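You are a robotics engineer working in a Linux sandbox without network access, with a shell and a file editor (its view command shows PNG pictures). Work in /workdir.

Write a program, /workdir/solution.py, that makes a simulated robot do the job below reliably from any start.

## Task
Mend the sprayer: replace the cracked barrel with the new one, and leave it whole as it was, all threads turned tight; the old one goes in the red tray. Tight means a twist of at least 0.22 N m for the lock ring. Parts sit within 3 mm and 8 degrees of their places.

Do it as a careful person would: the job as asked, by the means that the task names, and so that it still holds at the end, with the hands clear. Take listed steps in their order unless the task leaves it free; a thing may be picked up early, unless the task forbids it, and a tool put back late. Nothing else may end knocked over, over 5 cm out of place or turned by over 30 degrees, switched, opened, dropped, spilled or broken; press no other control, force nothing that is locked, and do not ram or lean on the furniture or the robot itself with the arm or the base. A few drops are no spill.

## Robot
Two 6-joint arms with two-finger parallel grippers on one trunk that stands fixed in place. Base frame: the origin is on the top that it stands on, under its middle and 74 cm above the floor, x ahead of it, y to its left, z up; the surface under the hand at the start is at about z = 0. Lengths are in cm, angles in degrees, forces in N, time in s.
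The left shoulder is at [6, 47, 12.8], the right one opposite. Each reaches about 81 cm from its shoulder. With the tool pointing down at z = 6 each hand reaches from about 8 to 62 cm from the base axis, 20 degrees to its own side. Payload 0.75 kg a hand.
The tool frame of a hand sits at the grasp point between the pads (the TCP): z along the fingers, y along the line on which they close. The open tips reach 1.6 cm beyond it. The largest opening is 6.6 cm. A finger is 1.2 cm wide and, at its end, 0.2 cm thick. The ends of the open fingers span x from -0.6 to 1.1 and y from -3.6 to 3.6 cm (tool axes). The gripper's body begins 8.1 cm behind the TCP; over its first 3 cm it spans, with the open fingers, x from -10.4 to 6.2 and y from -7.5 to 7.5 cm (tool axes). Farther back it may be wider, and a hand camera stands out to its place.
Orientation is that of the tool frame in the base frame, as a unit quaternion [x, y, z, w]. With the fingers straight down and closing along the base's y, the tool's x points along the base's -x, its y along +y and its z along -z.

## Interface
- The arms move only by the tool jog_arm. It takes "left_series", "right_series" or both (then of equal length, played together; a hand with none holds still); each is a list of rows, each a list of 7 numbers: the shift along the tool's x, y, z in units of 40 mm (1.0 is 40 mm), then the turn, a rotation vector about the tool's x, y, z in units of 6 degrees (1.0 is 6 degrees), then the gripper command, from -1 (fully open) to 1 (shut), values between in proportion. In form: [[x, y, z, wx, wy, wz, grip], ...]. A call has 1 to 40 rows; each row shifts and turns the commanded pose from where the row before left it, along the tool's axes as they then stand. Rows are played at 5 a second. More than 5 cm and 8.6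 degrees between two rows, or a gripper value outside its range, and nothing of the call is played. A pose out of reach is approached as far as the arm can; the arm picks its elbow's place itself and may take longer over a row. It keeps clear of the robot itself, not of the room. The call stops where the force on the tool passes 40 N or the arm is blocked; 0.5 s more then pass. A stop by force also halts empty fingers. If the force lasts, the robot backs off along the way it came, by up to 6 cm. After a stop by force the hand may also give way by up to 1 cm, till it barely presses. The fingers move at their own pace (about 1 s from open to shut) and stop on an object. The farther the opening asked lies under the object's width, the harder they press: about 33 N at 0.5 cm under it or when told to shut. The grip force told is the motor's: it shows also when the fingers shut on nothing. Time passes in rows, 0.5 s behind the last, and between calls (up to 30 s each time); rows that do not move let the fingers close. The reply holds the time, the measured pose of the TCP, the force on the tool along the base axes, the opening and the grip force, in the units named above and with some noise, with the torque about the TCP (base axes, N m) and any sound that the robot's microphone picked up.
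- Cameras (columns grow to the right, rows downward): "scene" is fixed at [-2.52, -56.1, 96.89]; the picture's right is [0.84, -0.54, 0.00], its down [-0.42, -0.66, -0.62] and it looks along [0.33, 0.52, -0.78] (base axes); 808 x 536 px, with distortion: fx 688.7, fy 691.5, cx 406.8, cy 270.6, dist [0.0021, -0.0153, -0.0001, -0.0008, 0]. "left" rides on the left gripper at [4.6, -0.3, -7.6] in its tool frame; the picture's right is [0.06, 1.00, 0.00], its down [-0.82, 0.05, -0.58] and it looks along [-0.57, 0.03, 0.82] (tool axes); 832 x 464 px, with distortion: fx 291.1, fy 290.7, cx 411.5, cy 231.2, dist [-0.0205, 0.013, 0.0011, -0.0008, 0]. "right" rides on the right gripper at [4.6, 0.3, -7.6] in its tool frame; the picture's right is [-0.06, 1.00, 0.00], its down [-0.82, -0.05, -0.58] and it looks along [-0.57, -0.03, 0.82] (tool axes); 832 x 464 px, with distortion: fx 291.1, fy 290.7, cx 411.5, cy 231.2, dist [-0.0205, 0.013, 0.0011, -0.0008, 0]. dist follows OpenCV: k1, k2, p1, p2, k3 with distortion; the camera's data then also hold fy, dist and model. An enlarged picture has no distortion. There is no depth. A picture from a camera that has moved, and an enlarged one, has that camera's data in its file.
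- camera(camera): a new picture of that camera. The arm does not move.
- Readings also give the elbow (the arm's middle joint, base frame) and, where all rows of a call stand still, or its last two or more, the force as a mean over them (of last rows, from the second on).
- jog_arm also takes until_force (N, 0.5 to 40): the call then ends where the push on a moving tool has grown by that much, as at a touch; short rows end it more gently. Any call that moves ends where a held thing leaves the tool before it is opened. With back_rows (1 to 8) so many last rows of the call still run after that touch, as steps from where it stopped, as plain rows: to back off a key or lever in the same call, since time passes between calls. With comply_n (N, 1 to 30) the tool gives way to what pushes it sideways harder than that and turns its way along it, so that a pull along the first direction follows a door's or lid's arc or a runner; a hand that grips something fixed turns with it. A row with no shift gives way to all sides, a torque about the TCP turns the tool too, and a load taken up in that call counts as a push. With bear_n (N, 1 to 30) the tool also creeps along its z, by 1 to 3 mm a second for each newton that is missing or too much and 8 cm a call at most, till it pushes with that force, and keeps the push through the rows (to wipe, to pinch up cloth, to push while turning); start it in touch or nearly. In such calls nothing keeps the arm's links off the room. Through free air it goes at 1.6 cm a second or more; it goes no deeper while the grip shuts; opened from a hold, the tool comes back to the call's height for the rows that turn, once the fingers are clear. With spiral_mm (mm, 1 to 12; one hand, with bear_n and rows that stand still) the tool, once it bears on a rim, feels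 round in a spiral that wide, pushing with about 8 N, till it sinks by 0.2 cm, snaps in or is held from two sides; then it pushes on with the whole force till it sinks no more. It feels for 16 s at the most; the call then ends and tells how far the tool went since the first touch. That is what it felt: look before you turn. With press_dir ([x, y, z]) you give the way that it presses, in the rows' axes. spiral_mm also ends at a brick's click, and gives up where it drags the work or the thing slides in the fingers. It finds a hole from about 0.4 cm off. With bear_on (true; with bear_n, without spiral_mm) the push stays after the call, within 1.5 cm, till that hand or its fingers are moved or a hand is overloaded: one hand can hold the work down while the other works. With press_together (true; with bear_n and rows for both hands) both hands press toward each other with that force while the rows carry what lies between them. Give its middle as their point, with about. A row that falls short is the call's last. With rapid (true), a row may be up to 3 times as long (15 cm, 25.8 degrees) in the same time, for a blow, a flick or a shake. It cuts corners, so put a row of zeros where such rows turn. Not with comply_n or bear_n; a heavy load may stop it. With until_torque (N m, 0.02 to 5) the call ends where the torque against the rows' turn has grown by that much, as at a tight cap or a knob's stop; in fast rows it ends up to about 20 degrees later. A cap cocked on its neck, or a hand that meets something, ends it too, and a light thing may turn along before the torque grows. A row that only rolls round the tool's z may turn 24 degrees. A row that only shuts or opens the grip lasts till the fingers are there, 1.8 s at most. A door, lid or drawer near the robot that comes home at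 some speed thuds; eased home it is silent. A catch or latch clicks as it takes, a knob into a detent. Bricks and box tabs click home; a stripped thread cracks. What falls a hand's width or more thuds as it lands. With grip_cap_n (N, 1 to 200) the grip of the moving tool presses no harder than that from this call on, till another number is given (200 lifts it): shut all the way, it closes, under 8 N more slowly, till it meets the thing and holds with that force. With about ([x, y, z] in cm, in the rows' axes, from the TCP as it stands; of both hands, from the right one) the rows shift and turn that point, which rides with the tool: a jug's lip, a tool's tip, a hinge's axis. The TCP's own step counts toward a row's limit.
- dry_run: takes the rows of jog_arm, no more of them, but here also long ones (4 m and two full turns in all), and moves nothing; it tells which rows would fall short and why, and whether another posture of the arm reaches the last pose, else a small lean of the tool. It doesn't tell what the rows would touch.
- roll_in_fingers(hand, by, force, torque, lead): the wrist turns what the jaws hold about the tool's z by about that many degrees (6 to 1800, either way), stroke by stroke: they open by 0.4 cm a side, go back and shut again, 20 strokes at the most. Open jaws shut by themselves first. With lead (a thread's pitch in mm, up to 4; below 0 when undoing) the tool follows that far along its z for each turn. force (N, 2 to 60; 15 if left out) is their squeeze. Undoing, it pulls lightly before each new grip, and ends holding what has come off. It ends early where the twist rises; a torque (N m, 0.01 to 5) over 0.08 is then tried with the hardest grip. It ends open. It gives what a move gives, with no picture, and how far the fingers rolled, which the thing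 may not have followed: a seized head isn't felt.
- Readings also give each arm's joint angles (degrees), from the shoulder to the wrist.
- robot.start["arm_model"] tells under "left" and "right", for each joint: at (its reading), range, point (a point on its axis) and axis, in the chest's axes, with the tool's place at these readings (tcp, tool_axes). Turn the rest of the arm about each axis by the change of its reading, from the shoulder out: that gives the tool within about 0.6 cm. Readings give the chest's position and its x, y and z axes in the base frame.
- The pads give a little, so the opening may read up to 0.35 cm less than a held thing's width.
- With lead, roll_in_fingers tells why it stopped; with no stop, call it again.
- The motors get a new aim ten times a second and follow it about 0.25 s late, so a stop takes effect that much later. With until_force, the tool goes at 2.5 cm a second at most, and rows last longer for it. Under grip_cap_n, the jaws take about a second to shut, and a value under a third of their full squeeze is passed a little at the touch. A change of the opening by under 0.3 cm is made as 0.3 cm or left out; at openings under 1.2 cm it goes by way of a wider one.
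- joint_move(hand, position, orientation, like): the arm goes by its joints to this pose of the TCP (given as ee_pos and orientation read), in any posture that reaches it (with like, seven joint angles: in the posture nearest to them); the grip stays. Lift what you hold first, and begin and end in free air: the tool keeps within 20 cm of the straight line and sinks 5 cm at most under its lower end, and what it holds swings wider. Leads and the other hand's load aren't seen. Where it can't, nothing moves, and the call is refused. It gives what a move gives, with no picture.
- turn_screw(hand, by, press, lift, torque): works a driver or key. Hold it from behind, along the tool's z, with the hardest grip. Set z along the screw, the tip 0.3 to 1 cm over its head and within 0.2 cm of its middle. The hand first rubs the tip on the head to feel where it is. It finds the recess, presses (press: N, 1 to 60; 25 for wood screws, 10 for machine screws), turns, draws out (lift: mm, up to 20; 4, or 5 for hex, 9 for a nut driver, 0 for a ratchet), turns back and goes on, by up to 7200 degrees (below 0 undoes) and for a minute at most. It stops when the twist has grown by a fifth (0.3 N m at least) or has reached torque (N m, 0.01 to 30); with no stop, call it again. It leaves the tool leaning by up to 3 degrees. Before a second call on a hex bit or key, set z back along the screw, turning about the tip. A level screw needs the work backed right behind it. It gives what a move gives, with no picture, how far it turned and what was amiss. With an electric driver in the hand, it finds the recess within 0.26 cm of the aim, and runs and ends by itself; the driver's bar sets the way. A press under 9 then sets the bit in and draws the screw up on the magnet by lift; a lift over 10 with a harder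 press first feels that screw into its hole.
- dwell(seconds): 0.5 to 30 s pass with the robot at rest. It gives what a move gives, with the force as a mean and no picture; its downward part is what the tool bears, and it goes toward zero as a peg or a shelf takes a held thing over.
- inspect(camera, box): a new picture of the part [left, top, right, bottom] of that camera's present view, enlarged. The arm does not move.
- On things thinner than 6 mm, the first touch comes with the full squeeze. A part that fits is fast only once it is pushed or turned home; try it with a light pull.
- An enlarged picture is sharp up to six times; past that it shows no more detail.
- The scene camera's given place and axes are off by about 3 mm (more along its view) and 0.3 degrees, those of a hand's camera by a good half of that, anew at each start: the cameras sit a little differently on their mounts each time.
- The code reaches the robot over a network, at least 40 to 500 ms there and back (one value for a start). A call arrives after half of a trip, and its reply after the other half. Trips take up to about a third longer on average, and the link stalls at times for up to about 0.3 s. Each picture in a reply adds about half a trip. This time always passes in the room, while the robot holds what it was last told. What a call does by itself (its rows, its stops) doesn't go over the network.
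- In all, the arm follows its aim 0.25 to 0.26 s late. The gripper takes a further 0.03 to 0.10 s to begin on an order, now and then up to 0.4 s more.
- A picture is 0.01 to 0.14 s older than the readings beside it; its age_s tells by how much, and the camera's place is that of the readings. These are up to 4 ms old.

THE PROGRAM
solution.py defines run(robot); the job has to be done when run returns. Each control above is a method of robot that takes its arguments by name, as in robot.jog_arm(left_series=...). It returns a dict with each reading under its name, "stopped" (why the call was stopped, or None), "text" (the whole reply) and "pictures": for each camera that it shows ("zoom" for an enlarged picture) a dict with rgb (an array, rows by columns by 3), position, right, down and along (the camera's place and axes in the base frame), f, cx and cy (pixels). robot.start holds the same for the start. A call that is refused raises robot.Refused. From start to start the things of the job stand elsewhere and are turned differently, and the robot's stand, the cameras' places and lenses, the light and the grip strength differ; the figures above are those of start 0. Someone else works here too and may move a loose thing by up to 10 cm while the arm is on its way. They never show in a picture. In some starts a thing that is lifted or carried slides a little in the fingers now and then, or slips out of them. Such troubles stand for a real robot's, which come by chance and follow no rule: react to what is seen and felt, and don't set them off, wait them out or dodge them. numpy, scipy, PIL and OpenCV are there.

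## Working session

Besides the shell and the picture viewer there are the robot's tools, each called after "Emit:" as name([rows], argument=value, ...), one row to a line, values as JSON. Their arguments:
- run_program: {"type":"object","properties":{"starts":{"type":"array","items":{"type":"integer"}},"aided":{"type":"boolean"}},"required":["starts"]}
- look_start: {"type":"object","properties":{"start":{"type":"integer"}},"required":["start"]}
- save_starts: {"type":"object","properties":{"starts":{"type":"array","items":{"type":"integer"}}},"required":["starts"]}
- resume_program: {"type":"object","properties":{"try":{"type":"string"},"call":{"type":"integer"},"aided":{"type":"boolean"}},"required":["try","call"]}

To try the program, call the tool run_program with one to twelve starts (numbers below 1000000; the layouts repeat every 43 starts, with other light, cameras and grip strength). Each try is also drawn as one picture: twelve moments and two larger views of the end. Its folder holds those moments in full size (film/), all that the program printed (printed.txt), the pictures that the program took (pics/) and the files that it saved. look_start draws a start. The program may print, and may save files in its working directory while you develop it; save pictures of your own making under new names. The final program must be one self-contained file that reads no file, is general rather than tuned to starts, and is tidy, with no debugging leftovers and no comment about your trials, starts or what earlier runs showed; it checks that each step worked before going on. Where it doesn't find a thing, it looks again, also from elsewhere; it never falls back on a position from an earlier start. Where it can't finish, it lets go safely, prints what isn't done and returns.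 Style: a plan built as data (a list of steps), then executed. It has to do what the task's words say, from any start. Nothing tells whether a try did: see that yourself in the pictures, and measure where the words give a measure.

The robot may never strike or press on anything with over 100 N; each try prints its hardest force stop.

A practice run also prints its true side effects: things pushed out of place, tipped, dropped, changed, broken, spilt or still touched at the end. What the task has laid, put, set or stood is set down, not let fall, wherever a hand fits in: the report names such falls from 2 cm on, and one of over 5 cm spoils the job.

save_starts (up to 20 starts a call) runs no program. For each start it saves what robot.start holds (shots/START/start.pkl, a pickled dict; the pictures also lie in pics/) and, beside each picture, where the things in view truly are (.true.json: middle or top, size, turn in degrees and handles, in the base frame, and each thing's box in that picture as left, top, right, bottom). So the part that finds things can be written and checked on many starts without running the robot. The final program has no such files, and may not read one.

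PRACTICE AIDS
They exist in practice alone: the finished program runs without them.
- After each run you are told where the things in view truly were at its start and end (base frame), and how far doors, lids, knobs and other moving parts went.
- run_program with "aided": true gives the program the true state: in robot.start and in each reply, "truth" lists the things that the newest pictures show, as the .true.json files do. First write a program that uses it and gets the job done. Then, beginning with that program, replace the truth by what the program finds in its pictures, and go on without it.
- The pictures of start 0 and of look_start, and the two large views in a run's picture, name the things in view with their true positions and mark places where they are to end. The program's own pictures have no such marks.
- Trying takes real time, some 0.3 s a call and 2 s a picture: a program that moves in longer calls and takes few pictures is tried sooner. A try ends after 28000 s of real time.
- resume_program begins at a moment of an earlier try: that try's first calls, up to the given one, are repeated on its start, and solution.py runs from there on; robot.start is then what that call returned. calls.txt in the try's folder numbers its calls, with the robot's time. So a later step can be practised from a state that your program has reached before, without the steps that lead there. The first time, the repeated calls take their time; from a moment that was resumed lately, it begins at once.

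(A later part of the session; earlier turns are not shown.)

Emit:
run_program(starts=[0,1,2,3,4,5,9,11,12,13,15,17], aided=true)

```text
start 0: the program ran to its end; ended at 673 s after 305 calls; force stops 0; side effects: none; picture: runs/021_start0/film.png
truly, at the start (base frame, cm): hand sprayer middle [31.4, 7.7, 7.9], turned -76.0 degrees; barrel middle [23.5, -10.9, 5.3], turned 38.0 degrees; dosing cup middle [31.4, 7.8, 18.5], turned -76.0 degrees; lock ring middle [31.4, 7.8, 15.9], turned -76.0 degrees; scrap top [37.3, 30.0, 0.4], turned -123.0 degrees; trap bucket middle [34.4, -40.0, 4.3], turned -90.0 degrees; lure basket middle [28.9, -57.5, 2.2], turned -90.0 degrees; red tray middle [37.3, 30.0, 1.2], turned -123.0 degrees; trap funnel middle [27.9, -25.0, 2.2], turned -90.0 degrees; leaflet middle [61.5, -40.0, 13.3], turned -90.0 degrees; trap roof middle [43.4, -25.0, 0.9], turned -90.0 degrees; leaflet middle [60.1, 5.3, 13.3], turned -91.0 degrees
truly, at the end (base frame, cm): hand sprayer middle [31.1, 8.2, 7.9], turned -65.0 degrees; dosing cup middle [31.0, 8.4, 18.5], turned -72.0 degrees; lock ring middle [31.1, 8.3, 15.9], turned -72.0 degrees; cracked barrel middle [36.9, 30.3, 5.7], turned -62.0 degrees; scrap top [37.3, 30.0, 0.4], turned -123.0 degrees; trap bucket middle [34.4, -40.0, 4.3], turned -90.0 degrees; lure basket middle [28.9, -57.5, 2.2], turned -90.0 degrees; red tray middle [37.3, 30.0, 1.2], turned -123.0 degrees; trap funnel middle [27.9, -25.0, 2.2], turned -90.0 degrees; leaflet middle [61.5, -40.0, 13.3], turned -90.0 degrees; trap roof middle [43.4, -25.0, 0.9], turned -90.0 degrees

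start 1: the program ran to its end; ended at 669 s after 346 calls; force stops 0; side effects: none; picture: runs/021_start1/film.png
truly, at the start (base frame, cm): hand sprayer middle [25.2, 6.7, 7.9], turned -67.0 degrees; barrel middle [23.5, -9.2, 5.3], turned 162.0 degrees; dosing cup middle [25.2, 6.8, 18.5], turned -67.0 degrees; lock ring middle [25.2, 6.8, 15.9], turned -67.0 degrees; scrap top [31.3, 32.6, 0.4], turned -97.0 degrees; trap bucket middle [34.4, -40.0, 4.3], turned -90.0 degrees; lure basket middle [28.9, -57.5, 2.2], turned -90.0 degrees; red tray middle [31.3, 32.6, 1.2], turned -97.0 degrees; trap funnel middle [27.9, -25.0, 2.2], turned -90.0 degrees; leaflet middle [58.5, 15.3, 13.3], turned -99.0 degrees; leaflet middle [61.5, -40.0, 13.3], turned -90.0 degrees; trap roof middle [43.4, -25.0, 0.9], turned -90.0 degrees
truly, at the end (base frame, cm): hand sprayer middle [24.1, 6.5, 7.9], turned -75.0 degrees; dosing cup middle [24.1, 6.6, 18.5], turned -68.0 degrees; lock ring middle [24.1, 6.6, 15.9], turned -98.0 degrees; cracked barrel middle [31.4, 32.6, 5.7], turned -25.0 degrees; scrap top [31.3, 32.6, 0.4], turned -97.0 degrees; trap bucket middle [34.4, -40.0, 4.3], turned -90.0 degrees; lure basket middle [28.9, -57.5, 2.2], turned -90.0 degrees; red tray middle [31.3, 32.6, 1.2], turned -97.0 degrees; trap funnel middle [27.9, -25.0, 2.2], turned -90.0 degrees; leaflet middle [61.5, -40.0, 13.3], turned -90.0 degrees; trap roof middle [43.4, -25.0, 0.9], turned -90.0 degrees

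start 2: the program ran to its end; ended at 527 s after 316 calls; force stops 0; side effects: none; picture: runs/021_start2/film.png
truly, at the start (base frame, cm): hand sprayer middle [43.6, -7.6, 7.9], turned -82.0 degrees; barrel middle [30.2, -14.0, 5.8], turned -79.0 degrees; dosing cup middle [43.5, -7.5, 18.5], turned -82.0 degrees; lock ring middle [43.5, -7.5, 15.9], turned -82.0 degrees; scrap top [23.0, 8.6, 0.4], turned 1.0 degrees; trap funnel middle [27.9, -35.0, 2.2], turned -90.0 degrees; trap roof middle [43.4, -35.0, 0.9], turned -90.0 degrees; trap bucket middle [34.4, -50.0, 4.3], turned -90.0 degrees; red tray middle [23.0, 8.6, 1.2], turned 1.0 degrees; leaflet middle [61.3, 2.0, 13.3], turned -90.0 degrees
truly, at the end (base frame, cm): hand sprayer middle [43.0, -7.1, 7.9], turned -83.0 degrees; dosing cup middle [42.9, -7.0, 18.5], turned -83.0 degrees; lock ring middle [42.9, -7.0, 15.9], turned -95.0 degrees; cracked barrel middle [22.9, 8.6, 5.7], turned -99.0 degrees; scrap top [23.0, 8.6, 0.4], turned 1.0 degrees; trap bucket middle [34.4, -50.0, 4.3], turned -90.0 degrees; trap funnel middle [27.9, -35.0, 2.2], turned -90.0 degrees; lure basket middle [28.9, -67.5, 2.2], turned -90.0 degrees; trap roof middle [43.4, -35.0, 0.9], turned -90.0 degrees; leaflet middle [61.5, -50.0, 13.3], turned -90.0 degrees

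start 3: the program ran to its end; ended at 770 s after 357 calls; force stops 0; side effects: none; picture: runs/021_start3/film.png
truly, at the start (base frame, cm): hand sprayer middle [34.5, -6.0, 7.9], turned -83.0 degrees; barrel middle [20.7, -16.7, 5.3], turned -68.0 degrees; dosing cup middle [34.5, -5.8, 18.5], turned -83.0 degrees; lock ring middle [34.5, -5.8, 15.9], turned -83.0 degrees; scrap top [32.7, 18.4, 0.4], turned -116.0 degrees; trap funnel middle [27.9, -40.0, 2.2], turned -90.0 degrees; leaflet middle [58.8, -8.2, 13.3], turned -82.0 degrees; trap roof middle [43.4, -40.0, 0.9], turned -90.0 degrees; red tray middle [32.7, 18.4, 1.2], turned -116.0 degrees; leaflet middle [62.5, 51.0, 69.3], turned -90.0 degrees
truly, at the end (base frame, cm): hand sprayer middle [34.5, -5.8, 7.9], turned -85.0 degrees; dosing cup middle [34.5, -5.7, 18.5], turned -83.0 degrees; lock ring middle [34.5, -5.7, 15.9], turned -100.0 degrees; cracked barrel middle [32.7, 18.7, 5.7], turned -71.0 degrees; scrap top [32.7, 18.4, 0.4], turned -116.0 degrees; trap bucket middle [34.4, -55.0, 4.3], turned -90.0 degrees; trap funnel middle [27.9, -40.0, 2.2], turned -90.0 degrees; trap roof middle [43.4, -40.0, 0.9], turned -90.0 degrees; lure basket middle [28.9, -72.5, 2.2], turned -90.0 degrees; leaflet middle [61.5, -55.0, 13.3], turned -90.0 degrees; red tray middle [32.7, 18.4, 1.2], turned -116.0 degrees
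put in the new barrel: the new barrel doesn't go in

start 4: the program ran to its end; ended at 689 s after 420 calls; force stops 0; side effects: none; picture: runs/021_start4/film.png
truly, at the start (base frame, cm): hand sprayer middle [23.2, -13.6, 7.9], turned -69.0 degrees; barrel middle [37.1, -16.9, 5.3], turned -42.0 degrees; dosing cup middle [23.1, -13.5, 18.5], turned -69.0 degrees; lock ring middle [23.1, -13.5, 15.9], turned -69.0 degrees; scrap top [31.7, 7.3, 0.4], turned -112.0 degrees; trap funnel middle [27.9, -50.0, 2.2], turned -90.0 degrees; trap roof middle [43.4, -50.0, 0.9], turned -90.0 degrees; trap bucket middle [34.4, -65.0, 4.3], turned -90.0 degrees
truly, at the end (base frame, cm): hand sprayer middle [23.2, -12.6, 7.9], turned -66.0 degrees; dosing cup middle [23.1, -12.4, 18.5], turned -62.0 degrees; lock ring middle [23.1, -12.4, 15.9], turned -83.0 degrees; cracked barrel middle [31.9, 7.4, 5.7], turned -43.0 degrees; scrap top [31.7, 7.3, 0.4], turned -112.0 degrees; trap funnel middle [27.9, -50.0, 2.2], turned -90.0 degrees; trap bucket middle [34.4, -65.0, 4.3], turned -90.0 degrees; trap roof middle [43.4, -50.0, 0.9], turned -90.0 degrees; leaflet middle [61.5, -65.0, 13.3], turned -90.0 degrees
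put in the new barrel: the new barrel doesn't go in
put in the new barrel: the new barrel doesn't go in
put in the new barrel: the new barrel doesn't go in

start 5: the program ran to its end; ended at 569 s after 301 calls; force stops 0; side effects: none; picture: runs/021_start5/film.png
truly, at the start (base frame, cm): hand sprayer middle [31.3, 7.9, 7.9], turned -83.0 degrees; barrel middle [18.1, -6.4, 1.8], turned -87.0 degrees; dosing cup middle [31.3, 8.0, 18.5], turned -83.0 degrees; lock ring middle [31.3, 8.0, 15.9], turned -83.0 degrees; scrap top [32.6, 30.6, 0.4], turned -64.0 degrees; trap bucket middle [29.4, -40.0, 4.3], turned -90.0 degrees; red tray middle [32.6, 30.6, 1.2], turned -64.0 degrees; lure basket middle [23.9, -57.5, 2.2], turned -90.0 degrees; leaflet middle [54.6, 21.3, 13.3], turned -85.0 degrees; leaflet middle [56.5, -40.0, 13.3], turned -90.0 degrees; trap funnel middle [22.9, -25.0, 2.2], turned -90.0 degrees; trap roof middle [38.4, -25.0, 0.9], turned -90.0 degrees
truly, at the end (base frame, cm): hand sprayer middle [31.9, 7.6, 7.9], turned -79.0 degrees; dosing cup middle [31.9, 7.7, 18.5], turned -79.0 degrees; lock ring middle [31.9, 7.7, 15.9], turned -62.0 degrees; cracked barrel middle [32.7, 30.5, 5.7], turned -60.0 degrees; scrap top [32.6, 30.6, 0.4], turned -64.0 degrees; trap bucket middle [29.4, -40.0, 4.3], turned -90.0 degrees; lure basket middle [23.9, -57.5, 2.2], turned -90.0 degrees; red tray middle [32.6, 30.6, 1.2], turned -64.0 degrees; leaflet middle [56.5, -40.0, 13.3], turned -90.0 degrees; trap funnel middle [22.9, -25.0, 2.2], turned -90.0 degrees; trap roof middle [38.4, -25.0, 0.9], turned -90.0 degrees; leaflet middle [54.6, 21.3, 13.3], turned -85.0 degrees
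put on the lock ring: the lock ring isn't where it was

start 9: the program ran to its end; ended at 687 s after 379 calls; force stops 0; side effects: none; picture: runs/021_start9/film.png
truly, at the start (base frame, cm): hand sprayer middle [27.7, 5.6, 7.9], turned -98.0 degrees; barrel middle [45.1, -4.1, 5.3], turned 31.0 degrees; dosing cup middle [27.7, 5.8, 18.5], turned -98.0 degrees; lock ring middle [27.7, 5.8, 15.9], turned -98.0 degrees; scrap top [35.2, 31.0, 0.4], turned -90.0 degrees; trap bucket middle [34.4, -45.0, 4.3], turned -90.0 degrees; red tray middle [35.2, 31.0, 1.2], turned -90.0 degrees; lure basket middle [28.9, -62.5, 2.2], turned -90.0 degrees; trap funnel middle [27.9, -30.0, 2.2], turned -90.0 degrees; trap roof middle [43.4, -30.0, 0.9], turned -90.0 degrees; leaflet middle [61.5, -45.0, 13.3], turned -90.0 degrees; leaflet middle [60.4, 10.5, 13.3], turned -88.0 degrees
truly, at the end (base frame, cm): hand sprayer middle [27.6, 5.6, 7.9], turned -92.0 degrees; dosing cup middle [27.6, 5.7, 18.5], turned -92.0 degrees; lock ring middle [27.6, 5.7, 15.9], turned -101.0 degrees; cracked barrel middle [35.3, 31.0, 5.7], turned -48.0 degrees; scrap top [35.2, 31.0, 0.4], turned -90.0 degrees; trap bucket middle [34.4, -45.0, 4.3], turned -90.0 degrees; lure basket middle [28.9, -62.5, 2.2], turned -90.0 degrees; trap funnel middle [27.9, -30.0, 2.2], turned -90.0 degrees; red tray middle [35.2, 31.0, 1.2], turned -90.0 degrees; trap roof middle [43.4, -30.0, 0.9], turned -90.0 degrees; leaflet middle [61.5, -45.0, 13.3], turned -90.0 degrees
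put in the new barrel: the new barrel doesn't go in

start 11: the program ran to its end; ended at 611 s after 302 calls; force stops 0; side effects: none; picture: runs/021_start11/film.png
truly, at the start (base frame, cm): hand sprayer middle [20.2, -18.5, 7.9], turned -77.0 degrees; barrel middle [26.1, -34.0, 5.3], turned 24.0 degrees; dosing cup middle [20.2, -18.3, 18.5], turned -77.0 degrees; lock ring middle [20.2, -18.3, 15.9], turned -77.0 degrees; scrap top [32.6, 5.6, 0.4], turned -84.0 degrees; trap funnel middle [22.9, -45.0, 2.2], turned -90.0 degrees; trap roof middle [38.4, -45.0, 0.9], turned -90.0 degrees; trap bucket middle [29.4, -60.0, 4.3], turned -90.0 degrees; leaflet middle [56.5, -60.0, 13.3], turned -90.0 degrees; leaflet middle [57.5, 46.0, 69.3], turned -90.0 degrees
truly, at the end (base frame, cm): hand sprayer middle [20.8, -18.6, 7.9], turned -78.0 degrees; dosing cup middle [20.8, -18.5, 18.5], turned -78.0 degrees; lock ring middle [20.8, -18.5, 15.9], turned -91.0 degrees; cracked barrel middle [32.6, 5.4, 5.7], turned -58.0 degrees; scrap top [32.6, 5.6, 0.4], turned -84.0 degrees; trap funnel middle [22.9, -45.0, 2.2], turned -90.0 degrees; trap bucket middle [29.4, -60.0, 4.3], turned -90.0 degrees; trap roof middle [38.4, -45.0, 0.9], turned -90.0 degrees; leaflet middle [56.5, -60.0, 13.3], turned -90.0 degrees; leaflet middle [57.5, 46.0, 69.3], turned -90.0 degrees; lure basket middle [23.9, -77.5, 2.2], turned -90.0 degrees

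start 12: the program ran to its end; ended at 768 s after 451 calls; force stops 1, the hardest at 40 N; side effects: none; picture: runs/021_start12/film.png
truly, at the start (base frame, cm): hand sprayer middle [30.2, -7.3, 7.9], turned -149.0 degrees; barrel middle [37.1, -21.5, 5.3], turned -96.0 degrees; dosing cup middle [30.3, -7.3, 18.5], turned -149.0 degrees; lock ring middle [30.3, -7.3, 15.9], turned -149.0 degrees; scrap top [28.0, 12.0, 0.4], turned -98.0 degrees; trap funnel middle [27.9, -45.0, 2.2], turned -90.0 degrees; leaflet middle [58.6, -13.1, 13.3], turned -90.0 degrees; leaflet middle [62.5, 46.0, 69.3], turned -90.0 degrees
truly, at the end (base frame, cm): hand sprayer middle [28.4, -7.6, 7.9], turned -161.0 degrees; dosing cup middle [28.6, -7.5, 18.5], turned -154.0 degrees; lock ring middle [28.5, -7.5, 15.9], turned 173.0 degrees; cracked barrel middle [28.5, 14.6, 5.7], turned -122.0 degrees; scrap top [28.5, 14.7, 0.4], turned -106.0 degrees; trap funnel middle [27.9, -45.0, 2.2], turned -90.0 degrees; trap bucket middle [34.4, -60.0, 4.3], turned -90.0 degrees; trap roof middle [43.4, -45.0, 0.9], turned -90.0 degrees; leaflet middle [61.5, -60.0, 13.3], turned -90.0 degrees; lure basket middle [28.9, -77.5, 2.2], turned -90.0 degrees; red tray middle [28.5, 14.7, 1.2], turned -106.0 degrees
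put the cracked barrel in the red tray: the left arm was stopped: stopped in row 10 (left hand): the force on the tool passed its limit at 40 N (the readings are from after the stop); the commanded pose is now the measured one
put in the new barrel: the new barrel doesn't go in
put in the new barrel: the new barrel doesn't go in
put in the new barrel: the new barrel doesn't go in

start 13: the program ran to its end; ended at 537 s after 312 calls; force stops 0; side effects: none; picture: runs/021_start13/film.png
truly, at the start (base frame, cm): hand sprayer middle [28.3, 10.2, 7.9], turned -99.0 degrees; barrel middle [28.9, -13.5, 5.3], turned -73.0 degrees; dosing cup middle [28.3, 10.3, 18.5], turned -99.0 degrees; lock ring middle [28.3, 10.3, 15.9], turned -99.0 degrees; scrap top [27.5, 31.4, 0.4], turned -123.0 degrees; trap bucket middle [34.4, -40.0, 4.3], turned -90.0 degrees; lure basket middle [28.9, -57.5, 2.2], turned -90.0 degrees; red tray middle [27.5, 31.4, 1.2], turned -123.0 degrees; trap funnel middle [27.9, -25.0, 2.2], turned -90.0 degrees; leaflet middle [61.5, -40.0, 13.3], turned -90.0 degrees; trap roof middle [43.4, -25.0, 0.9], turned -90.0 degrees; leaflet middle [59.4, 4.6, 13.3], turned -89.0 degrees
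truly, at the end (base frame, cm): hand sprayer middle [26.5, 10.2, 7.9], turned -109.0 degrees; dosing cup middle [26.5, 10.3, 18.5], turned -113.0 degrees; lock ring middle [26.5, 10.4, 15.9], turned -145.0 degrees; cracked barrel middle [26.5, 32.3, 5.7], turned -74.0 degrees; scrap top [27.5, 31.4, 0.4], turned -123.0 degrees; trap bucket middle [34.4, -40.0, 4.3], turned -90.0 degrees; lure basket middle [28.9, -57.5, 2.2], turned -90.0 degrees; red tray middle [27.5, 31.4, 1.2], turned -123.0 degrees; trap funnel middle [27.9, -25.0, 2.2], turned -90.0 degrees; leaflet middle [61.5, -40.0, 13.3], turned -90.0 degrees; trap roof middle [43.4, -25.0, 0.9], turned -90.0 degrees
bring the new barrel within reach: the right arm was stopped: stopped in row 6 (right hand): the held thing left the tool; the commanded pose is now the measured one

start 15: the program ran to its end; ended at 596 s after 341 calls; force stops 2, the hardest at 40 N; side effects: none; picture: runs/021_start15/film.png
truly, at the start (base frame, cm): hand sprayer middle [17.6, -1.2, 7.9], turned -19.0 degrees; barrel middle [8.0, -15.1, 5.3], turned 177.0 degrees; dosing cup middle [17.5, -1.2, 18.5], turned -19.0 degrees; lock ring middle [17.5, -1.2, 15.9], turned -19.0 degrees; scrap top [24.8, 22.2, 0.4], turned -73.0 degrees; trap bucket middle [24.4, -50.0, 4.3], turned -90.0 degrees; leaflet middle [48.1, 10.9, 13.3], turned -93.0 degrees; leaflet middle [51.5, -50.0, 13.3], turned -90.0 degrees; red tray middle [24.8, 22.2, 1.2], turned -73.0 degrees; trap roof middle [33.4, -35.0, 0.9], turned -90.0 degrees; trap funnel middle [17.9, -35.0, 2.2], turned -90.0 degrees
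truly, at the end (base frame, cm): hand sprayer middle [19.5, -0.7, 7.9], turned -2.0 degrees; dosing cup middle [19.4, -0.7, 18.5], turned -8.0 degrees; lock ring middle [19.4, -0.7, 15.9], turned -10.0 degrees; cracked barrel middle [25.0, 22.1, 5.7], turned 14.0 degrees; scrap top [24.8, 22.2, 0.4], turned -73.0 degrees; trap bucket middle [24.4, -50.0, 4.3], turned -90.0 degrees; leaflet middle [51.5, -50.0, 13.3], turned -90.0 degrees; trap funnel middle [17.9, -35.0, 2.2], turned -90.0 degrees; trap roof middle [33.4, -35.0, 0.9], turned -90.0 degrees; lure basket middle [18.9, -67.5, 2.2], turned -90.0 degrees; red tray middle [24.8, 22.2, 1.2], turned -73.0 degrees
put the cracked barrel in the red tray: the left arm was stopped: stopped in row 13 (left hand): the force on the tool passed its limit at 40 N (the readings are from after the stop); the commanded pose is now the measured one
put on the lock ring: the left arm was stopped: stopped in row 17 (left hand): the arm was blocked (hand on something outside); the commanded pose is now the measured one
put on the lock ring: the left arm was stopped: stopped in row 21 (left hand): the force on the tool passed its limit at 40 N (the readings are from after the stop); the commanded pose is now the measured one

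start 17: the program ran to its end; ended at 178 s after 97 calls; force stops 5, the hardest at 45 N; side effects: none; picture: runs/021_start17/film.png
truly, at the start (base frame, cm): hand sprayer middle [24.2, -0.4, 7.9], turned -119.0 degrees; barrel middle [28.2, -27.3, 2.0], turned -180.0 degrees; dosing cup middle [24.3, -0.3, 18.5], turned -119.0 degrees; lock ring middle [24.3, -0.3, 15.9], turned -119.0 degrees; scrap top [13.6, 22.7, 0.4], turned -58.0 degrees; trap bucket middle [24.4, -50.0, 4.3], turned -90.0 degrees; leaflet middle [51.5, -50.0, 13.3], turned -90.0 degrees; leaflet middle [50.7, 7.3, 13.3], turned -91.0 degrees; trap roof middle [33.4, -35.0, 0.9], turned -90.0 degrees; trap funnel middle [17.9, -35.0, 2.2], turned -90.0 degrees; red tray middle [13.6, 22.7, 1.2], turned -58.0 degrees
truly, at the end (base frame, cm): hand sprayer middle [26.5, 10.6, 7.9], turned -120.0 degrees; barrel middle [29.4, 29.2, 5.3], turned -170.0 degrees; pump plunger middle [26.5, 10.7, 15.4], turned -120.0 degrees; dosing cup middle [26.7, 59.1, 2.1], turned -26.0 degrees; lock ring middle [26.6, 10.7, 15.9], turned -120.0 degrees; cracked barrel middle [26.6, 10.7, 12.6], turned -120.0 degrees; scrap top [13.6, 22.7, 0.4], turned -58.0 degrees; trap bucket middle [24.4, -50.0, 4.3], turned -90.0 degrees; leaflet middle [51.5, -50.0, 13.3], turned -90.0 degrees; trap funnel middle [17.9, -35.0, 2.2], turned -90.0 degrees; trap roof middle [33.4, -35.0, 0.9], turned -90.0 degrees; lure basket middle [18.9, -67.5, 2.2], turned -90.0 degrees; red tray middle [13.6, 22.7, 1.2], turned -58.0 degrees
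take out the plunger: the left arm was stopped: stopped in row 16 (left hand): the force on the tool passed its limit at 45 N (the readings are from after the stop); the commanded pose is now the measured one
take out the plunger: the left arm was stopped: stopped in row 4 (left hand): the force on the tool passed its limit at 45 N (the readings are from after the stop); the commanded pose is now the measured one
take out the plunger: the left arm was stopped: stopped in row 4 (left hand): the force on the tool passed its limit at 40 N (the readings are from after the stop); the commanded pose is now the measured one
take out the plunger: the left arm was stopped: stopped in row 5 (left hand): the force on the tool passed its limit at 40 N (the readings are from after the stop); the commanded pose is now the measured one
take out the plunger: the left arm was stopped: stopped in row 6 (left hand): the force on the tool passed its limit at 44 N (the readings are from after the stop); the commanded pose is now the measured one
not done: take out the plunger; unscrew the lock ring; put the cracked barrel in the red tray; put in the new barrel; put on the lock ring; turn the lock ring tight; put in the plunger; put on the dosing cup; slide the sprayer back; see that the cracked barrel is still in the tray; take the hands clear
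```

```bash
cd /workdir/runs; grep -n -v "settle\|locate" 021_start17/trace.txt | cut -c1-260 | sed -n 1,140p
```

```text
1:  0    0.0  mounts [-0.22 -0.1  -0.18] [-0.14 -0.25  0.22]
2:  0    0.0  === STEP 0 look over the table real 1 s
3:  1    3.3  travel L <[29. 47. 33.] y180 t180.0> off [-0.01  0.24 -0.13] 0.8 q [  1. -21.  92.  -1. 110.   1.]
4:  2    3.3   hunt sprayer q0.96 s1.00 <[24.61  0.02 -0.06] y-119 t0.1> 34.5s
6:  2    3.3   hunt red tray q0.91 s1.00 <[14.27 23.78 -0.56] y122 t2.9> 1.9s
8:  2    3.3   hunt new barrel q0.87 s0.23 <[ 27.88 -22.14   1.56] y-82 t89.8> 1.1s
10:  2    3.3  find sprayer [R]
11:  3   14.8   travel R <[ 20.19 -11.12  27.  ] y-112 t180.0> off [-0.   -0.27 -0.36] 1.1 q [ 69.   6.  75.  -1. 100.   0.]
13:  4   14.8   errors R [-0.03 -0.04 -0.09  0.9  -0.23 -1.66]
14:  4   14.8  find sprayer [L]
15:  5   18.2   travel R <[ 29. -47.  33.] y180 t180.0> off [ 0.57  0.4  -0.45] 1.1 q [  0. -20.  92.   1. 109.   0.]
16:  6   21.2   travel L <[19.94 11.23 27.  ] y111 t180.0> off [ 0.1   0.29 -0.41] 0.9 q [-69.   5.  76.   1.  99.  -0.]
18:  7   21.2   errors L [-0.12 -0.16 -0.3  -0.93 -2.3   1.38]
19:  7   21.2  find red tray [L]
20:  8   24.1   travel L <[10.25 35.13 21.  ] y110 t180.0> off [ 0.17 -0.85  0.13] 0.9 q [-71. -44. 129.   0.  94.  -1.]
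22:  9   24.1  find new barrel
23: 10   24.1    hunt new barrel q0.91 s0.24 <[ 27.9  -22.13   1.54] y-82 t89.8> 0.4s
25: 11   27.5   travel L <[22.91 10.87 21.  ] y115 t180.0> off [-0.3   0.63 -0.45] 0.9 q [-65.   7.  86.  -0.  88.  -0.]
26: 12   27.5    hunt new barrel q0.00 s0.00 <[0. 0. 0.] y0 t0.0> 0.0s
28: 13   30.8   travel L <[29. 47. 33.] y180 t180.0> off [ 0.28 -0.23 -0.37] 1.1 q [  0. -21.  92.  -1. 109.   0.]
29: 14   33.1   travel R <[ 20.07 -31.01  21.  ] y-131 t180.0> off [-0.06 -0.11 -0.11] 0.8 q [ 49. -28. 120.  -1.  88.   1.]
30: 15   33.1    hunt new barrel q0.82 s1.00 <[ 27.94 -21.87   1.26] y100 t90.1> 0.3s
32: 16   33.1  PRINT done: look over the table
33: 16   33.1  === STEP 1 choose a place to work real 70 s
34: 16   33.1  work place <[26. 11.  0.] y-119 t0.0> back 35.0
35: 16   33.1  PRINT done: choose a place to work
36: 16   33.1  === STEP 2 bring the new barrel within reach real 71 s
37: 16   33.1  bring new barrel
38: 16   33.1   let_go_of_sprayer
39: 16   33.1   pick_up R new barrel <[ 27.94 -21.87   1.26] y100 t90.1> <[-0.73  0.    6.15] y180 t105.0>
40: 17   40.2    travel R <[ 29.32 -29.72   8.74] y100 t164.9> off [0.04 0.05 0.42] 1.1 q [ 27.  -9. 129.  18.  57.  96.]
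45: 24   47.4    shut R [200] None [ 28.4  -27.98   2.75] w2.79 F[2.7 0.9 5.9] tw0.07 q6 98.7
46: 25   49.2   park R
47: 26   57.3    travel R <[29.36 18.63 10.15] y-150 t105.0> off [ 0.59 -0.08  0.12] 1.5 q [ 83.  56.  53. -86.  52. 101.]
48: 27   57.3    hold q0.84 s0.64 /10 foot [5.54 0.05 2.86] axis [-53.94  -0.11 -19.33] mid [30.73 19.01  9.48] TRUE [31.1, 18.5, 9.2] y-110 t6 h 4.07
49: 27   57.3    set_down R <[30. 19.  0.] y30 t0.0>
51: 30   64.2     bear R [3.00 3.50] 0.43 [29.36 18.64  6.5 ] w2.78 F[-1.2 -0.3  6.5] tw-0.09 q6 101.9
52: 31   66.2     open R [5.75] None [29.37 18.64  6.5 ] w5.78 F[0.1 1.4 0.2] tw-0.09 q6 101.9
54: 33   68.3   pick_up L new barrel <[30.37 19.16  0.21] y30 t0.0> <[ 0.15  0.   10.9 ] y180 t180.0>
55: 34   75.1    travel R <[ 29. -47.  33.] y180 t180.0> off [ 0.47 -0.9  -0.38] 2.2 q [ -4. -20.  92.   2. 109.  -3.]
56: 35   77.7    travel L <[30.5  19.24 18.11] y-150 t180.0> off [0.38 0.22 0.5 ] 0.4 q [-48.   3.  95.   0.  83. -78.]
61: 42   84.8    shut L [200] None [31.63 18.58 10.88] w2.81 F[ 2.3 -2.6  8.8] tw0.01 q6 -78.5
62: 43   86.5   park L
63: 44   89.2    travel L <[30.13 28.93 14.9 ] y150 t180.0> off [ 0.13 -0.33  0.56] 1.2 q [-37.  -9. 114.  -0.  74.  -7.]
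64: 45   89.2    hold q0.87 s0.89 /1 foot [ 0.34  0.02 10.83] axis [ -0.43  -0.33 -57.3 ] mid [30.05 28.64  9.93] TRUE [29.3, 28.8, 9.9] y-169 t1 h 4.49
65: 45   89.2    set_down L <[30. 29.  0.] y-30 t0.0>
67: 48   95.7     bear L [3.00 3.50] 0.80 [30.45 28.98 10.91] w2.79 F[ 0.8 -2.2 12.7] tw0.01 q6 -5.9
68: 49   96.9     open L [5.75] None [30.34 29.07 10.65] w5.79 F[ 0.2 -1.8  4.7] tw0.07 q6 -5.9
70: 51   99.1  PRINT done: bring the new barrel within reach
71: 51   99.1  === STEP 3 slide the sprayer there and steady it real 138 s
72: 52  101.5  travel L <[29. 47. 33.] y180 t180.0> off [ 0.15  0.17 -0.14] 1.0 q [  1. -21.  92.  -1. 109.   1.]
73: 53  101.5  work place <[26. 11.  0.] y-119 t0.0> back 35.7612812228966
74: 54  108.3  travel R <[ 15.57 -12.81  11.3 ] y-134 t105.0> off [ 0.07 -0.18  0.05] 0.6 q [ 101.    0.  151. -114.   60.  152.]
76: 55  108.3  errors R [-0.16 -0.02 -0.02  0.82 -0.32 -2.46]
78: 58  113.5  shut R [200] None [19.56 -7.54  9.42] w1.48 F[-1.5 -6.6  4.9] tw-0.05 q6 158.8
79: 58  113.5  slide [26. 11.  0.]
80: 62  120.8  travel L <[20.15 21.54 27.  ] y119 t180.0> off [-0.06 -0.05  0.21] 0.7 q [-62. -12.  95.   1.  97.  -1.]
81: 62  120.8  stand_afresh
82: 63  122.0   open R [5.00] None [21.75  3.32  9.19] w4.98 F[-1.7 -7.4  3.3] tw0.02 q6 148.8
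84: 64  122.0   errors L [-0.1  -0.15 -0.16 -1.08 -2.78  1.35]
85: 65  123.9   shut R [200] None [21.74  3.36  9.21] w1.48 F[-1.7 -3.7  3.5] tw-0.10 q6 149.0
86: 65  123.9  PRINT done: slide the sprayer there and steady it
87: 65  123.9  === STEP 4 take off the dosing cup real 178 s
88: 65  123.9  look_for dosing cup
89: 65  123.9  grip_in_sprayer dosing cup
90: 66  125.5   travel L <[27.05 10.43 24.5 ] y117 t180.0> off [-0.28  0.29 -0.15] 0.6 q [-60.  12.  71.   0.  97.   3.]
94: 72  132.3   shut L [10] None [27.19 10.48 19.09] w4.79 F[ 4.1 -6.4  2.2] tw-0.01 q6 3.9
95: 72  132.3  lifts_out dosing cup
97: 74  134.5   hold q0.98 s0.64 /1 foot [ 0.04 -0.1   2.51] axis [  0.25   0.54 -57.3 ] mid [27.12 10.44 20.66] TRUE [26.5, 10.6, 20.5] y-120 t0 h 18.57
98: 75  136.5  park L
99: 76  143.7   travel L <[28.   59.1   6.52] y-150 t179.4> off [-0.13 -0.37  0.09] 1.0 q [ 28. -11. 135.  -0.  57.  -1.]
100: 77  143.7   hold q0.97 s0.65 /1 foot [-0.   -0.01  2.47] axis [  1.45   0.82 -57.28] mid [27.82 58.72  6.18] TRUE [26.6, 58.9, 6.0] y-26 t1 h 3.66
101: 77  143.7   set_down L <[28. 59.  0.] y30 t0.0>
103: 80  150.2    bear L [3.00 3.50] 0.66 [28.   58.93  2.61] w4.79 F[1.7 1.5 6.7] tw0.00 q6 -2.7
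104: 81  151.2    open L [6.60] None [27.97 58.92  2.52] w6.59 F[-0.3 -0.5  3.7] tw-0.01 q6 -2.7
106: 83  153.4  PRINT done: take off the dosing cup
107: 83  153.4  === STEP 5 take out the plunger real 257 s
108: 83  153.4  look_for plunger
109: 83  153.4  grip_in_sprayer plunger
110: 84  157.2      NOTE jog_arm ['stopped in row 16 (left hand): the force on the tool passed its limit at 45 N (the readings are from after the stop); the commanded pose is now the measured one']
111: 84  157.2    TROUBLE the left arm was stopped: stopped in row 16 (left hand): the force on the tool passed its limit at 45 N (the readings are from after the stop); the commanded pose is now the measured one
112: 84  157.2  PRINT take out the plunger: the left arm was stopped: stopped in row 16 (left hand): the force on the tool passed its limit at 45 N (the readings are from after the stop); the commanded pose is now the measured one
113: 84  157.2  recover
114: 85  158.0   open L [] None [41.64 41.65 41.57] w6.59 F[ 0.4 -2.2  6.2] tw-0.06 q6 -8.7
115: 85  158.0  === STEP 5 take out the plunger real 267 s
116: 85  158.0  look_for plunger
117: 85  158.0  grip_in_sprayer plunger
118: 86  159.3      NOTE jog_arm ['stopped in row 4 (left hand): the force on the tool passed its limit at 45 N (the readings are from after the stop); the commanded pose is now the measured one']
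119: 86  159.3    TROUBLE the left arm was stopped: stopped in row 4 (left hand): the force on the tool passed its limit at 45 N (the readings are from after the stop); the commanded pose is now the measured one
120: 86  159.3  PRINT take out the plunger: the left arm was stopped: stopped in row 4 (left hand): the force on the tool passed its limit at 45 N (the readings are from after the stop); the commanded pose is now the measured one
121: 86  159.3  recover
122: 87  160.1   open L [] None [41.06 39.93 41.74] w6.59 F[ 0.7 -3.9  3.9] tw-0.11 q6 -15.6
123: 87  160.1  === STEP 5 take out the plunger real 272 s
124: 87  160.1  look_for plunger
125: 87  160.1  grip_in_sprayer plunger
126: 88  161.4      NOTE jog_arm ['stopped in row 4 (left hand): the force on the tool passed its limit at 40 N (the readings are from after the stop); the commanded pose is now the measured one']
127: 88  161.4    TROUBLE the left arm was stopped: stopped in row 4 (left hand): the force on the tool passed its limit at 40 N (the readings are from after the stop); the commanded pose is now the measured one
128: 88  161.4  PRINT take out the plunger: the left arm was stopped: stopped in row 4 (left hand): the force on the tool passed its limit at 40 N (the readings are from after the stop); the commanded pose is now the measured one
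129: 88  161.4  recover
130: 89  162.2   open L [] None [40.37 38.01 41.5 ] w6.59 F[0.1 0.2 1.1] tw0.04 q6 -19.6
131: 89  162.2  === STEP 5 take out the plunger real 278 s
132: 89  162.2  look_for plunger
133: 89  162.2  grip_in_sprayer plunger
134: 90  163.7      NOTE jog_arm ['stopped in row 5 (left hand): the force on the tool passed its limit at 40 N (the readings are from after the stop); the commanded pose is now the measured one']
135: 90  163.7    TROUBLE the left arm was stopped: stopped in row 5 (left hand): the force on the tool passed its limit at 40 N (the readings are from after the stop); the commanded pose is now the measured one
136: 90  163.7  PRINT take out the plunger: the left arm was stopped: stopped in row 5 (left hand): the force on the tool passed its limit at 40 N (the readings are from after the stop); the commanded pose is now the measured one
137: 90  163.7  recover
138: 91  164.4   open L [] None [39.36 34.65 41.15] w6.59 F[ 2.  -0.9  3.1] tw0.00 q6 -25.0
139: 91  164.4  === STEP 5 take out the plunger real 283 s
140: 91  164.4  look_for plunger
141: 91  164.4  grip_in_sprayer plunger
142: 92  166.1      NOTE jog_arm ['stopped in row 6 (left hand): the force on the tool passed its limit at 44 N (the readings are from after the stop); the commanded pose is now the measured one']
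143: 92  166.1    TROUBLE the left arm was stopped: stopped in row 6 (left hand): the force on the tool passed its limit at 44 N (the readings are from after the stop); the commanded pose is now the measured one
144: 92  166.1  PRINT take out the plunger: the left arm was stopped: stopped in row 6 (left hand): the force on the tool passed its limit at 44 N (the readings are from after the stop); the commanded pose is now the measured one
145: 92  166.1  give_up
146: 92  166.1   recover
147: 93  166.8    open L [] None [38.   28.86 38.9 ] w6.59 F[ 3.9 -4.3 -4.2] tw-0.09 q6 -26.6
148: 93  166.8   let_go_of_sprayer
149: 94  168.0    open R [5.00] None [21.82  3.43  9.2 ] w4.97 F[-0.3 -0.4  0.9] tw0.01 q6 149.0
150: 96  172.2   travel L <[29. 47. 33.] y180 t180.0> off [-0.06  0.22  0.41] 2.2 q [  2. -22.  91.  -1. 109.   0.]
151: 97  177.8   travel R <[ 29. -47.  33.] y180 t180.0> off [ 0.23 -0.56 -0.95] 2.1 q [ -3. -20.  93.   2. 109.  -2.]
152: 97  177.8  PRINT not done: take out the plunger; unscrew the lock ring; put the cracked barrel in the red tray; put in the new barrel; put on the lock ring; turn the lock ring tight; put in the plunger; put on the dosing cup; slide the sprayer back; see t
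153: 97  177.8  END real 297 s cpu 19 s
```

View /workdir/runs/021_start17/film.png

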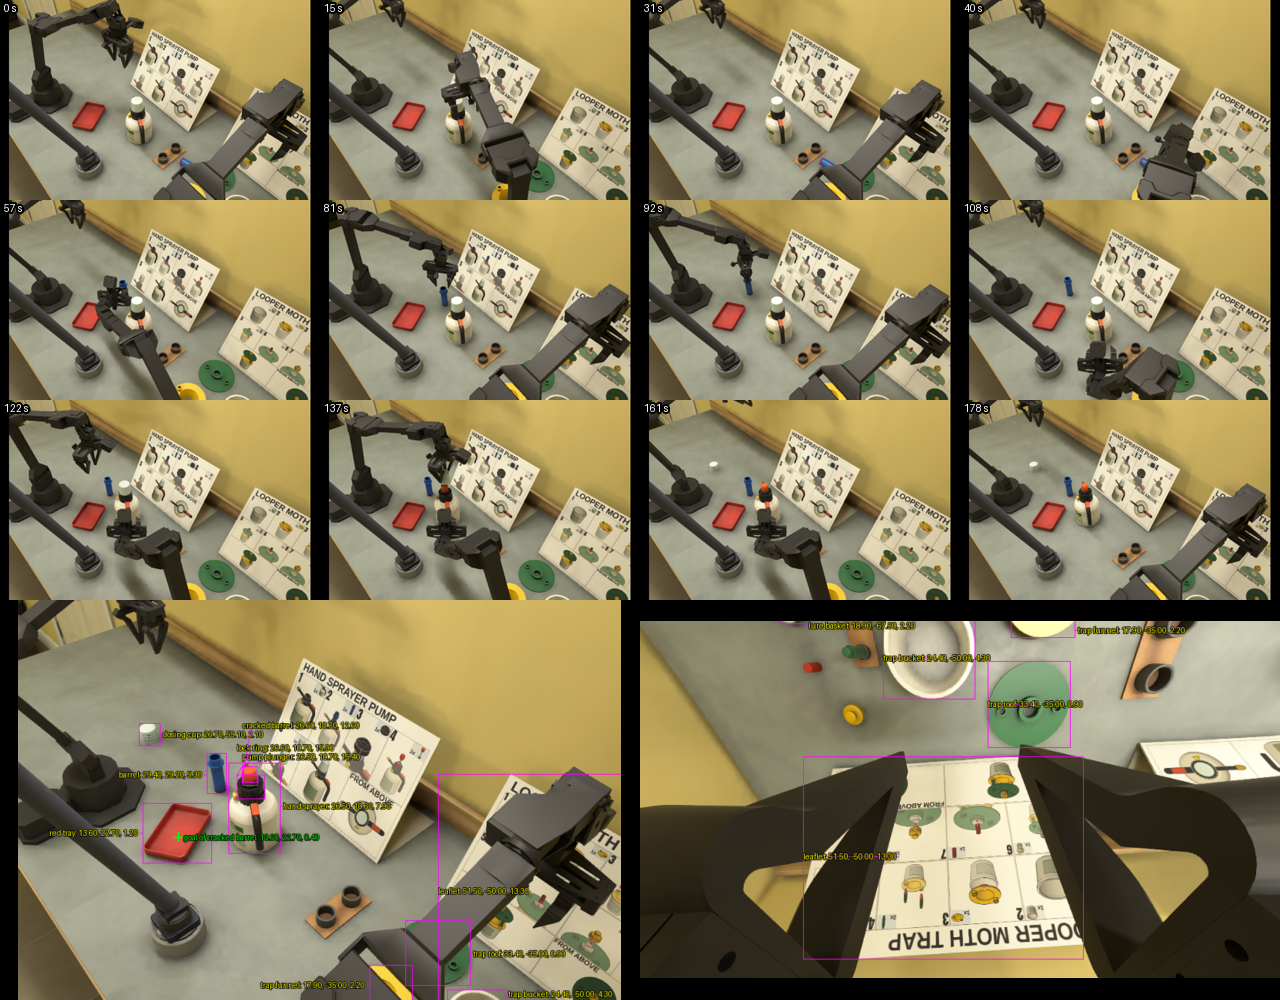

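```bash
cd /workdir/runs; for s in 12 15; do echo == $s; grep -n -B12 -A14 "NOTE jog_arm \['stopped in row .*\(force\|blocked\)" 021_start$s/trace.txt | grep -v "PRINT\|TROUBLE" | cut -c1-230; done
```

```text
== 12
152-129  248.1  === STEP 7 put the cracked barrel in the red tray real 511 s
153-129  248.1  look_for cracked barrel
154-129  248.1  grip_in_sprayer cracked barrel
155-130  252.6   travel L <[23.23  5.41 21.8 ] y108 t179.3> off [-0.28  0.18 -0.29] 1.8 q [-68.  18.  68.   1.  95.   5.]
156-131  252.6   locate sprayer q0.86 s0.97 [23.01  5.28  7.97] y-150.0 t0.7 TRUE [22.2, 4.3, 7.9] y-151 t0
157-133  254.6   locate sprayer q0.85 s0.97 [23.03  5.26  7.99] y-150.0 t0.6 TRUE [22.2, 4.3, 7.9] y-151 t0
158-135  257.6   settle L 1 calls off [-0.04 -0.02  0.06] 0.3
159-136  259.3   shut L [200] None [23.3   5.16 18.14] w2.77 F[-0.1  1.7  2.8] tw0.03 q6 4.5
160-136  259.3  lifts_out cracked barrel
161-138  261.6   locate sprayer q0.86 s0.77 [23.05  5.28  8.03] y-150.0 t1.0 TRUE [22.2, 4.3, 7.9] y-151 t0
162-138  261.6   hold q0.90 s0.60 /1 foot [ 0.29 -0.02 10.66] axis [ -0.19  -0.19 -57.3 ] mid [23.11  5.48 14.4 ] TRUE [22.2, 4.3, 14.2] y-150 t0 h 8.97
163:139  264.8     NOTE jog_arm ['stopped in row 10 (left hand): the force on the tool passed its limit at 40 N (the readings are from after the stop); the commanded pose is now the measured one']
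166-139  264.8  recover
167-141  266.3   park L
168-142  270.7    travel L <[22.17 28.8  14.66] y120 t179.7> off [0.08 0.01 0.41] 0.9 q [-48. -20. 126.  -0.  74.  13.]
169-143  270.7    hold q0.88 s0.90 /1 foot [ 0.24  0.22 11.34] axis [ -0.53  -1.44 -57.28] mid [22.25 28.9   9.02] TRUE [22.0, 27.9, 9.2] y-137 t2 h 3.78
170-143  270.7    set_down L <[22. 29.  0.] y-60 t0.0>
171-144  272.5     settle L 1 calls off [-0.09 -0.11 -0.09] 0.4
172-146  277.5     bear L [3.00 3.50] 0.97 [21.97 28.79 11.19] w2.77 F[-0.4  1.4 11.6] tw-0.10 q6 13.8
173-147  280.8     bear L [3.00 2.69] -0.00 [21.98 28.77 11.19] w2.77 F[-0.9  1.6 10.4] tw-0.11 q6 13.8
174-148  282.1     open L [5.75] None [21.96 28.73 10.96] w5.78 F[ 0.1 -0.6  3.6] tw-0.05 q6 13.8
175-150  284.4     locate cracked barrel q1.00 s1.00 [21.82 28.82  5.09] y-60.5 t0.9 TRUE [21.6, 27.9, 5.3] y-137 t0
176-150  284.4  === STEP 7 put the cracked barrel in the red tray real 563 s
177-150  284.4  look_for cracked barrel
== 15
142-125  233.7   travel L <[27.88 59.01  5.92] y-150 t179.7> off [-0.02 -0.72 -0.44] 2.7 q [ 29.  -9. 136.  -3.  55.   0.]
143-126  233.7   hold q0.92 s0.79 /1 foot [-0.08 -0.04  1.88] axis [ -0.04  -1.58 -57.28] mid [27.96 58.24  4.9 ] TRUE [29.0, 57.8, 5.2] y89 t3 h 4.56
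144-126  233.7   set_down L <[28. 59.  0.] y30 t0.0>
145-127  235.5    settle L 1 calls off [-0.06  0.12 -0.16] 0.6
146-129  240.2    bear L [3.00 3.50] 1.12 [27.96 59.18  1.61] w5.38 F[0.8 1.1 5.9] tw0.09 q6 2.1
147-130  243.2    bear L [3.00 2.57] 0.00 [27.96 59.18  1.61] w5.38 F[ 0.6 -0.1  8.1] tw0.05 q6 2.1
148-131  244.2    open L [6.60] None [27.94 59.15  1.56] w6.59 F[-0.7  1.   3.3] tw-0.02 q6 2.1
149-133  246.4    locate lock ring q0.88 s1.00 [28.14 59.2   0.94] y29.7 t0.7 TRUE [29.2, 58.7, 1.3] y88 t0
151-133  246.4  === STEP 7 put the cracked barrel in the red tray real 507 s
152-133  246.4  look_for cracked barrel
153-133  246.4  grip_in_sprayer cracked barrel
154:134  249.9      NOTE jog_arm ['stopped in row 13 (left hand): the force on the tool passed its limit at 40 N (the readings are from after the stop); the commanded pose is now the measured one']
157-134  249.9  recover
158-135  250.7   open L [] None [43.07 49.2  37.83] w6.59 F[ 0.2 -1.1  1.3] tw-0.01 q6 -0.3
159-135  250.7  === STEP 7 put the cracked barrel in the red tray real 515 s
160-135  250.7  look_for cracked barrel
161-135  250.7  grip_in_sprayer cracked barrel
162-136  254.9   travel L <[14.2   4.43 21.8 ] y122 t179.0> off [ 0.61  0.2  -0.55] 1.5 q [-79.  14.  74.   1.  91. -20.]
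163-137  254.9   locate sprayer q0.85 s0.92 [14.16  4.39  7.7 ] y-2.0 t0.5 TRUE [14.8, 4.4, 7.9] y-3 t0
164-139  256.3   locate sprayer q0.86 s0.90 [14.04  4.39  7.6 ] y-2.0 t0.6 TRUE [14.8, 4.4, 7.9] y-3 t0
165-141  259.0   settle L 1 calls off [-0.12 -0.06 -0.07] 0.2
166-142  260.6   shut L [200] None [14.02  4.28 17.73] w2.85 F[-1.5  5.7  0.1] tw-0.01 q6 -20.6
167-142  260.6  lifts_out cracked barrel
168-144  263.2   locate sprayer q0.91 s0.68 [14.14  4.39  7.68] y-1.9 t0.3 TRUE [14.8, 4.4, 7.9] y-3 t0
--
205-173  306.6   settle L 1 calls off [-0.03  0.   -0.01] 0.1
206-175  312.0   bear L [4.00 4.00] 4.92 [14.27  3.97 21.97] w2.85 F[  2.5 -13.6   4.4] tw0.02 q6 -20.1
207-176  316.6   bear L [4.00 4.00] 4.18 [14.24  3.81 17.8 ] w2.85 F[ 1.3 -7.5  9.7] tw0.08 q6 -20.0
208-177  318.8   bear L [4.00 1.62] -0.01 [14.24  3.81 17.8 ] w2.85 F[ 1.5 -4.5  6.9] tw0.00 q6 -20.0
209-178  320.0   open L [] None [14.08  3.62 17.72] w6.59 F[ 1.2 -5.5  3.6] tw0.00 q6 -19.8
210-180  322.0  locate sprayer q0.82 s0.90 [14.25  4.29  7.76] y-1.9 t1.5 TRUE [14.9, 4.3, 8.0] y-3 t1
211-180  322.0  spot new barrel 7.3 q0.89 h7.51 t1; q0.91 h7.60 t2; q0.93 h7.69 t3; q0.92 h7.81 t4; q0.41 h9.76 t6; q0.16 h11.16 t3; q0.20 h12.01 t5; q0.22 h13.15 t5; q0.25 h13.57 t3; q0.28 h14.29 t1; q0.30 h15.24 t2; q0.36 h15.64
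213-180  322.0  === STEP 9 put on the lock ring real 609 s
214-180  322.0  look_for lock ring
215-180  322.0  bring lock ring
216-180  322.0  pick_up L lock ring <[28.14 59.2  -0.36] y30 t0.0> <[0.15 0.   2.05] y180 t180.0>
217:181  326.7      NOTE jog_arm ['stopped in row 17 (left hand): the arm was blocked (hand on something outside); the commanded pose is now the measured one']
220-181  326.7  recover
221-182  327.5   open L [] None [42.52 34.83 37.81] w6.59 F[-25.3  19.4 -18.8] tw0.66 q6 4.8
222-182  327.5  === STEP 9 put on the lock ring real 621 s
223-182  327.5  look_for lock ring
224-182  327.5  bring lock ring
225-182  327.5  pick_up L lock ring <[28.14 59.2  -0.36] y30 t0.0> <[0.15 0.   2.05] y180 t180.0>
226-183  330.8   travel L <[28.27 59.27  8.69] y-150 t180.0> off [ 3.41 -0.48  0.89] 6.4 q [ 25. -10. 127.  -0.  61.   1.]
227-184  330.8   locate lock ring q0.69 s1.00 [28.28 60.04 -1.43] y29.7 t0.9 TRUE [29.2, 58.7, 1.3] y88 t0
228-186  334.8   settle L 1 calls off [ 0.06  0.05 -0.  ] 0.1
229-187  334.8    hunt lock ring q0.87 s0.93 <[28.04 59.25 -0.28] y0 t0.8> 0.6s
230-187  334.8   locate lock ring q0.87 s0.93 [28.06 59.25  1.02] y0.0 t0.8 TRUE [29.1, 58.7, 1.3] y88 t0
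231-189  338.2   settle L 1 calls off [0.02 0.03 0.02] 0.2
232-190  339.9   shut L [200] None [28.16 59.38  1.74] w5.38 F[2.3 1.1 6.1] tw0.01 q6 -0.6
233-191  341.7  insert lock ring
234:192  346.4      NOTE jog_arm ['stopped in row 21 (left hand): the force on the tool passed its limit at 40 N (the readings are from after the stop); the commanded pose is now the measured one']
237-192  346.4  recover
238-194  347.2   park L
239-195  351.7    travel L <[30.07 53.13  6.05] y-120 t180.0> off [ 0.71 -0.09  0.58] 1.2 q [ 14. -11. 135.  -0.  55. -45.]
240-196  351.7    hold q0.95 s0.82 /1 foot [ 0.15 -0.09  2.03] axis [ -0.65  -1.13 -57.29] mid [30.84 52.87  5.9 ] TRUE [31.8, 52.3, 6.2] y118 t1 h 5.99
241-196  351.7    set_down L <[30. 53.  0.] y60 t0.0>
242-197  353.5     settle L 1 calls off [ 0.05 -0.15 -0.22] 0.4
243-199  358.3     bear L [3.00 3.50] 1.05 [29.92 53.15  1.79] w5.38 F[ 0.9 -0.4  3.8] tw0.05 q6 -45.0
244-200  361.5     bear L [3.00 2.62] 0.01 [29.93 53.15  1.78] w5.38 F[-0.4  0.   5.9] tw-0.03 q6 -45.0
245-201  362.5     open L [6.60] None [29.91 53.12  1.77] w6.59 F[1.3 0.3 3.2] tw-0.08 q6 -44.4
246-203  364.7     locate lock ring q0.92 s1.00 [30.01 53.02  0.96] y60.3 t0.9 TRUE [30.9, 52.5, 1.3] y119 t0
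247-203  364.7  === STEP 9 put on the lock ring real 688 s
248-203  364.7  look_for lock ring
```

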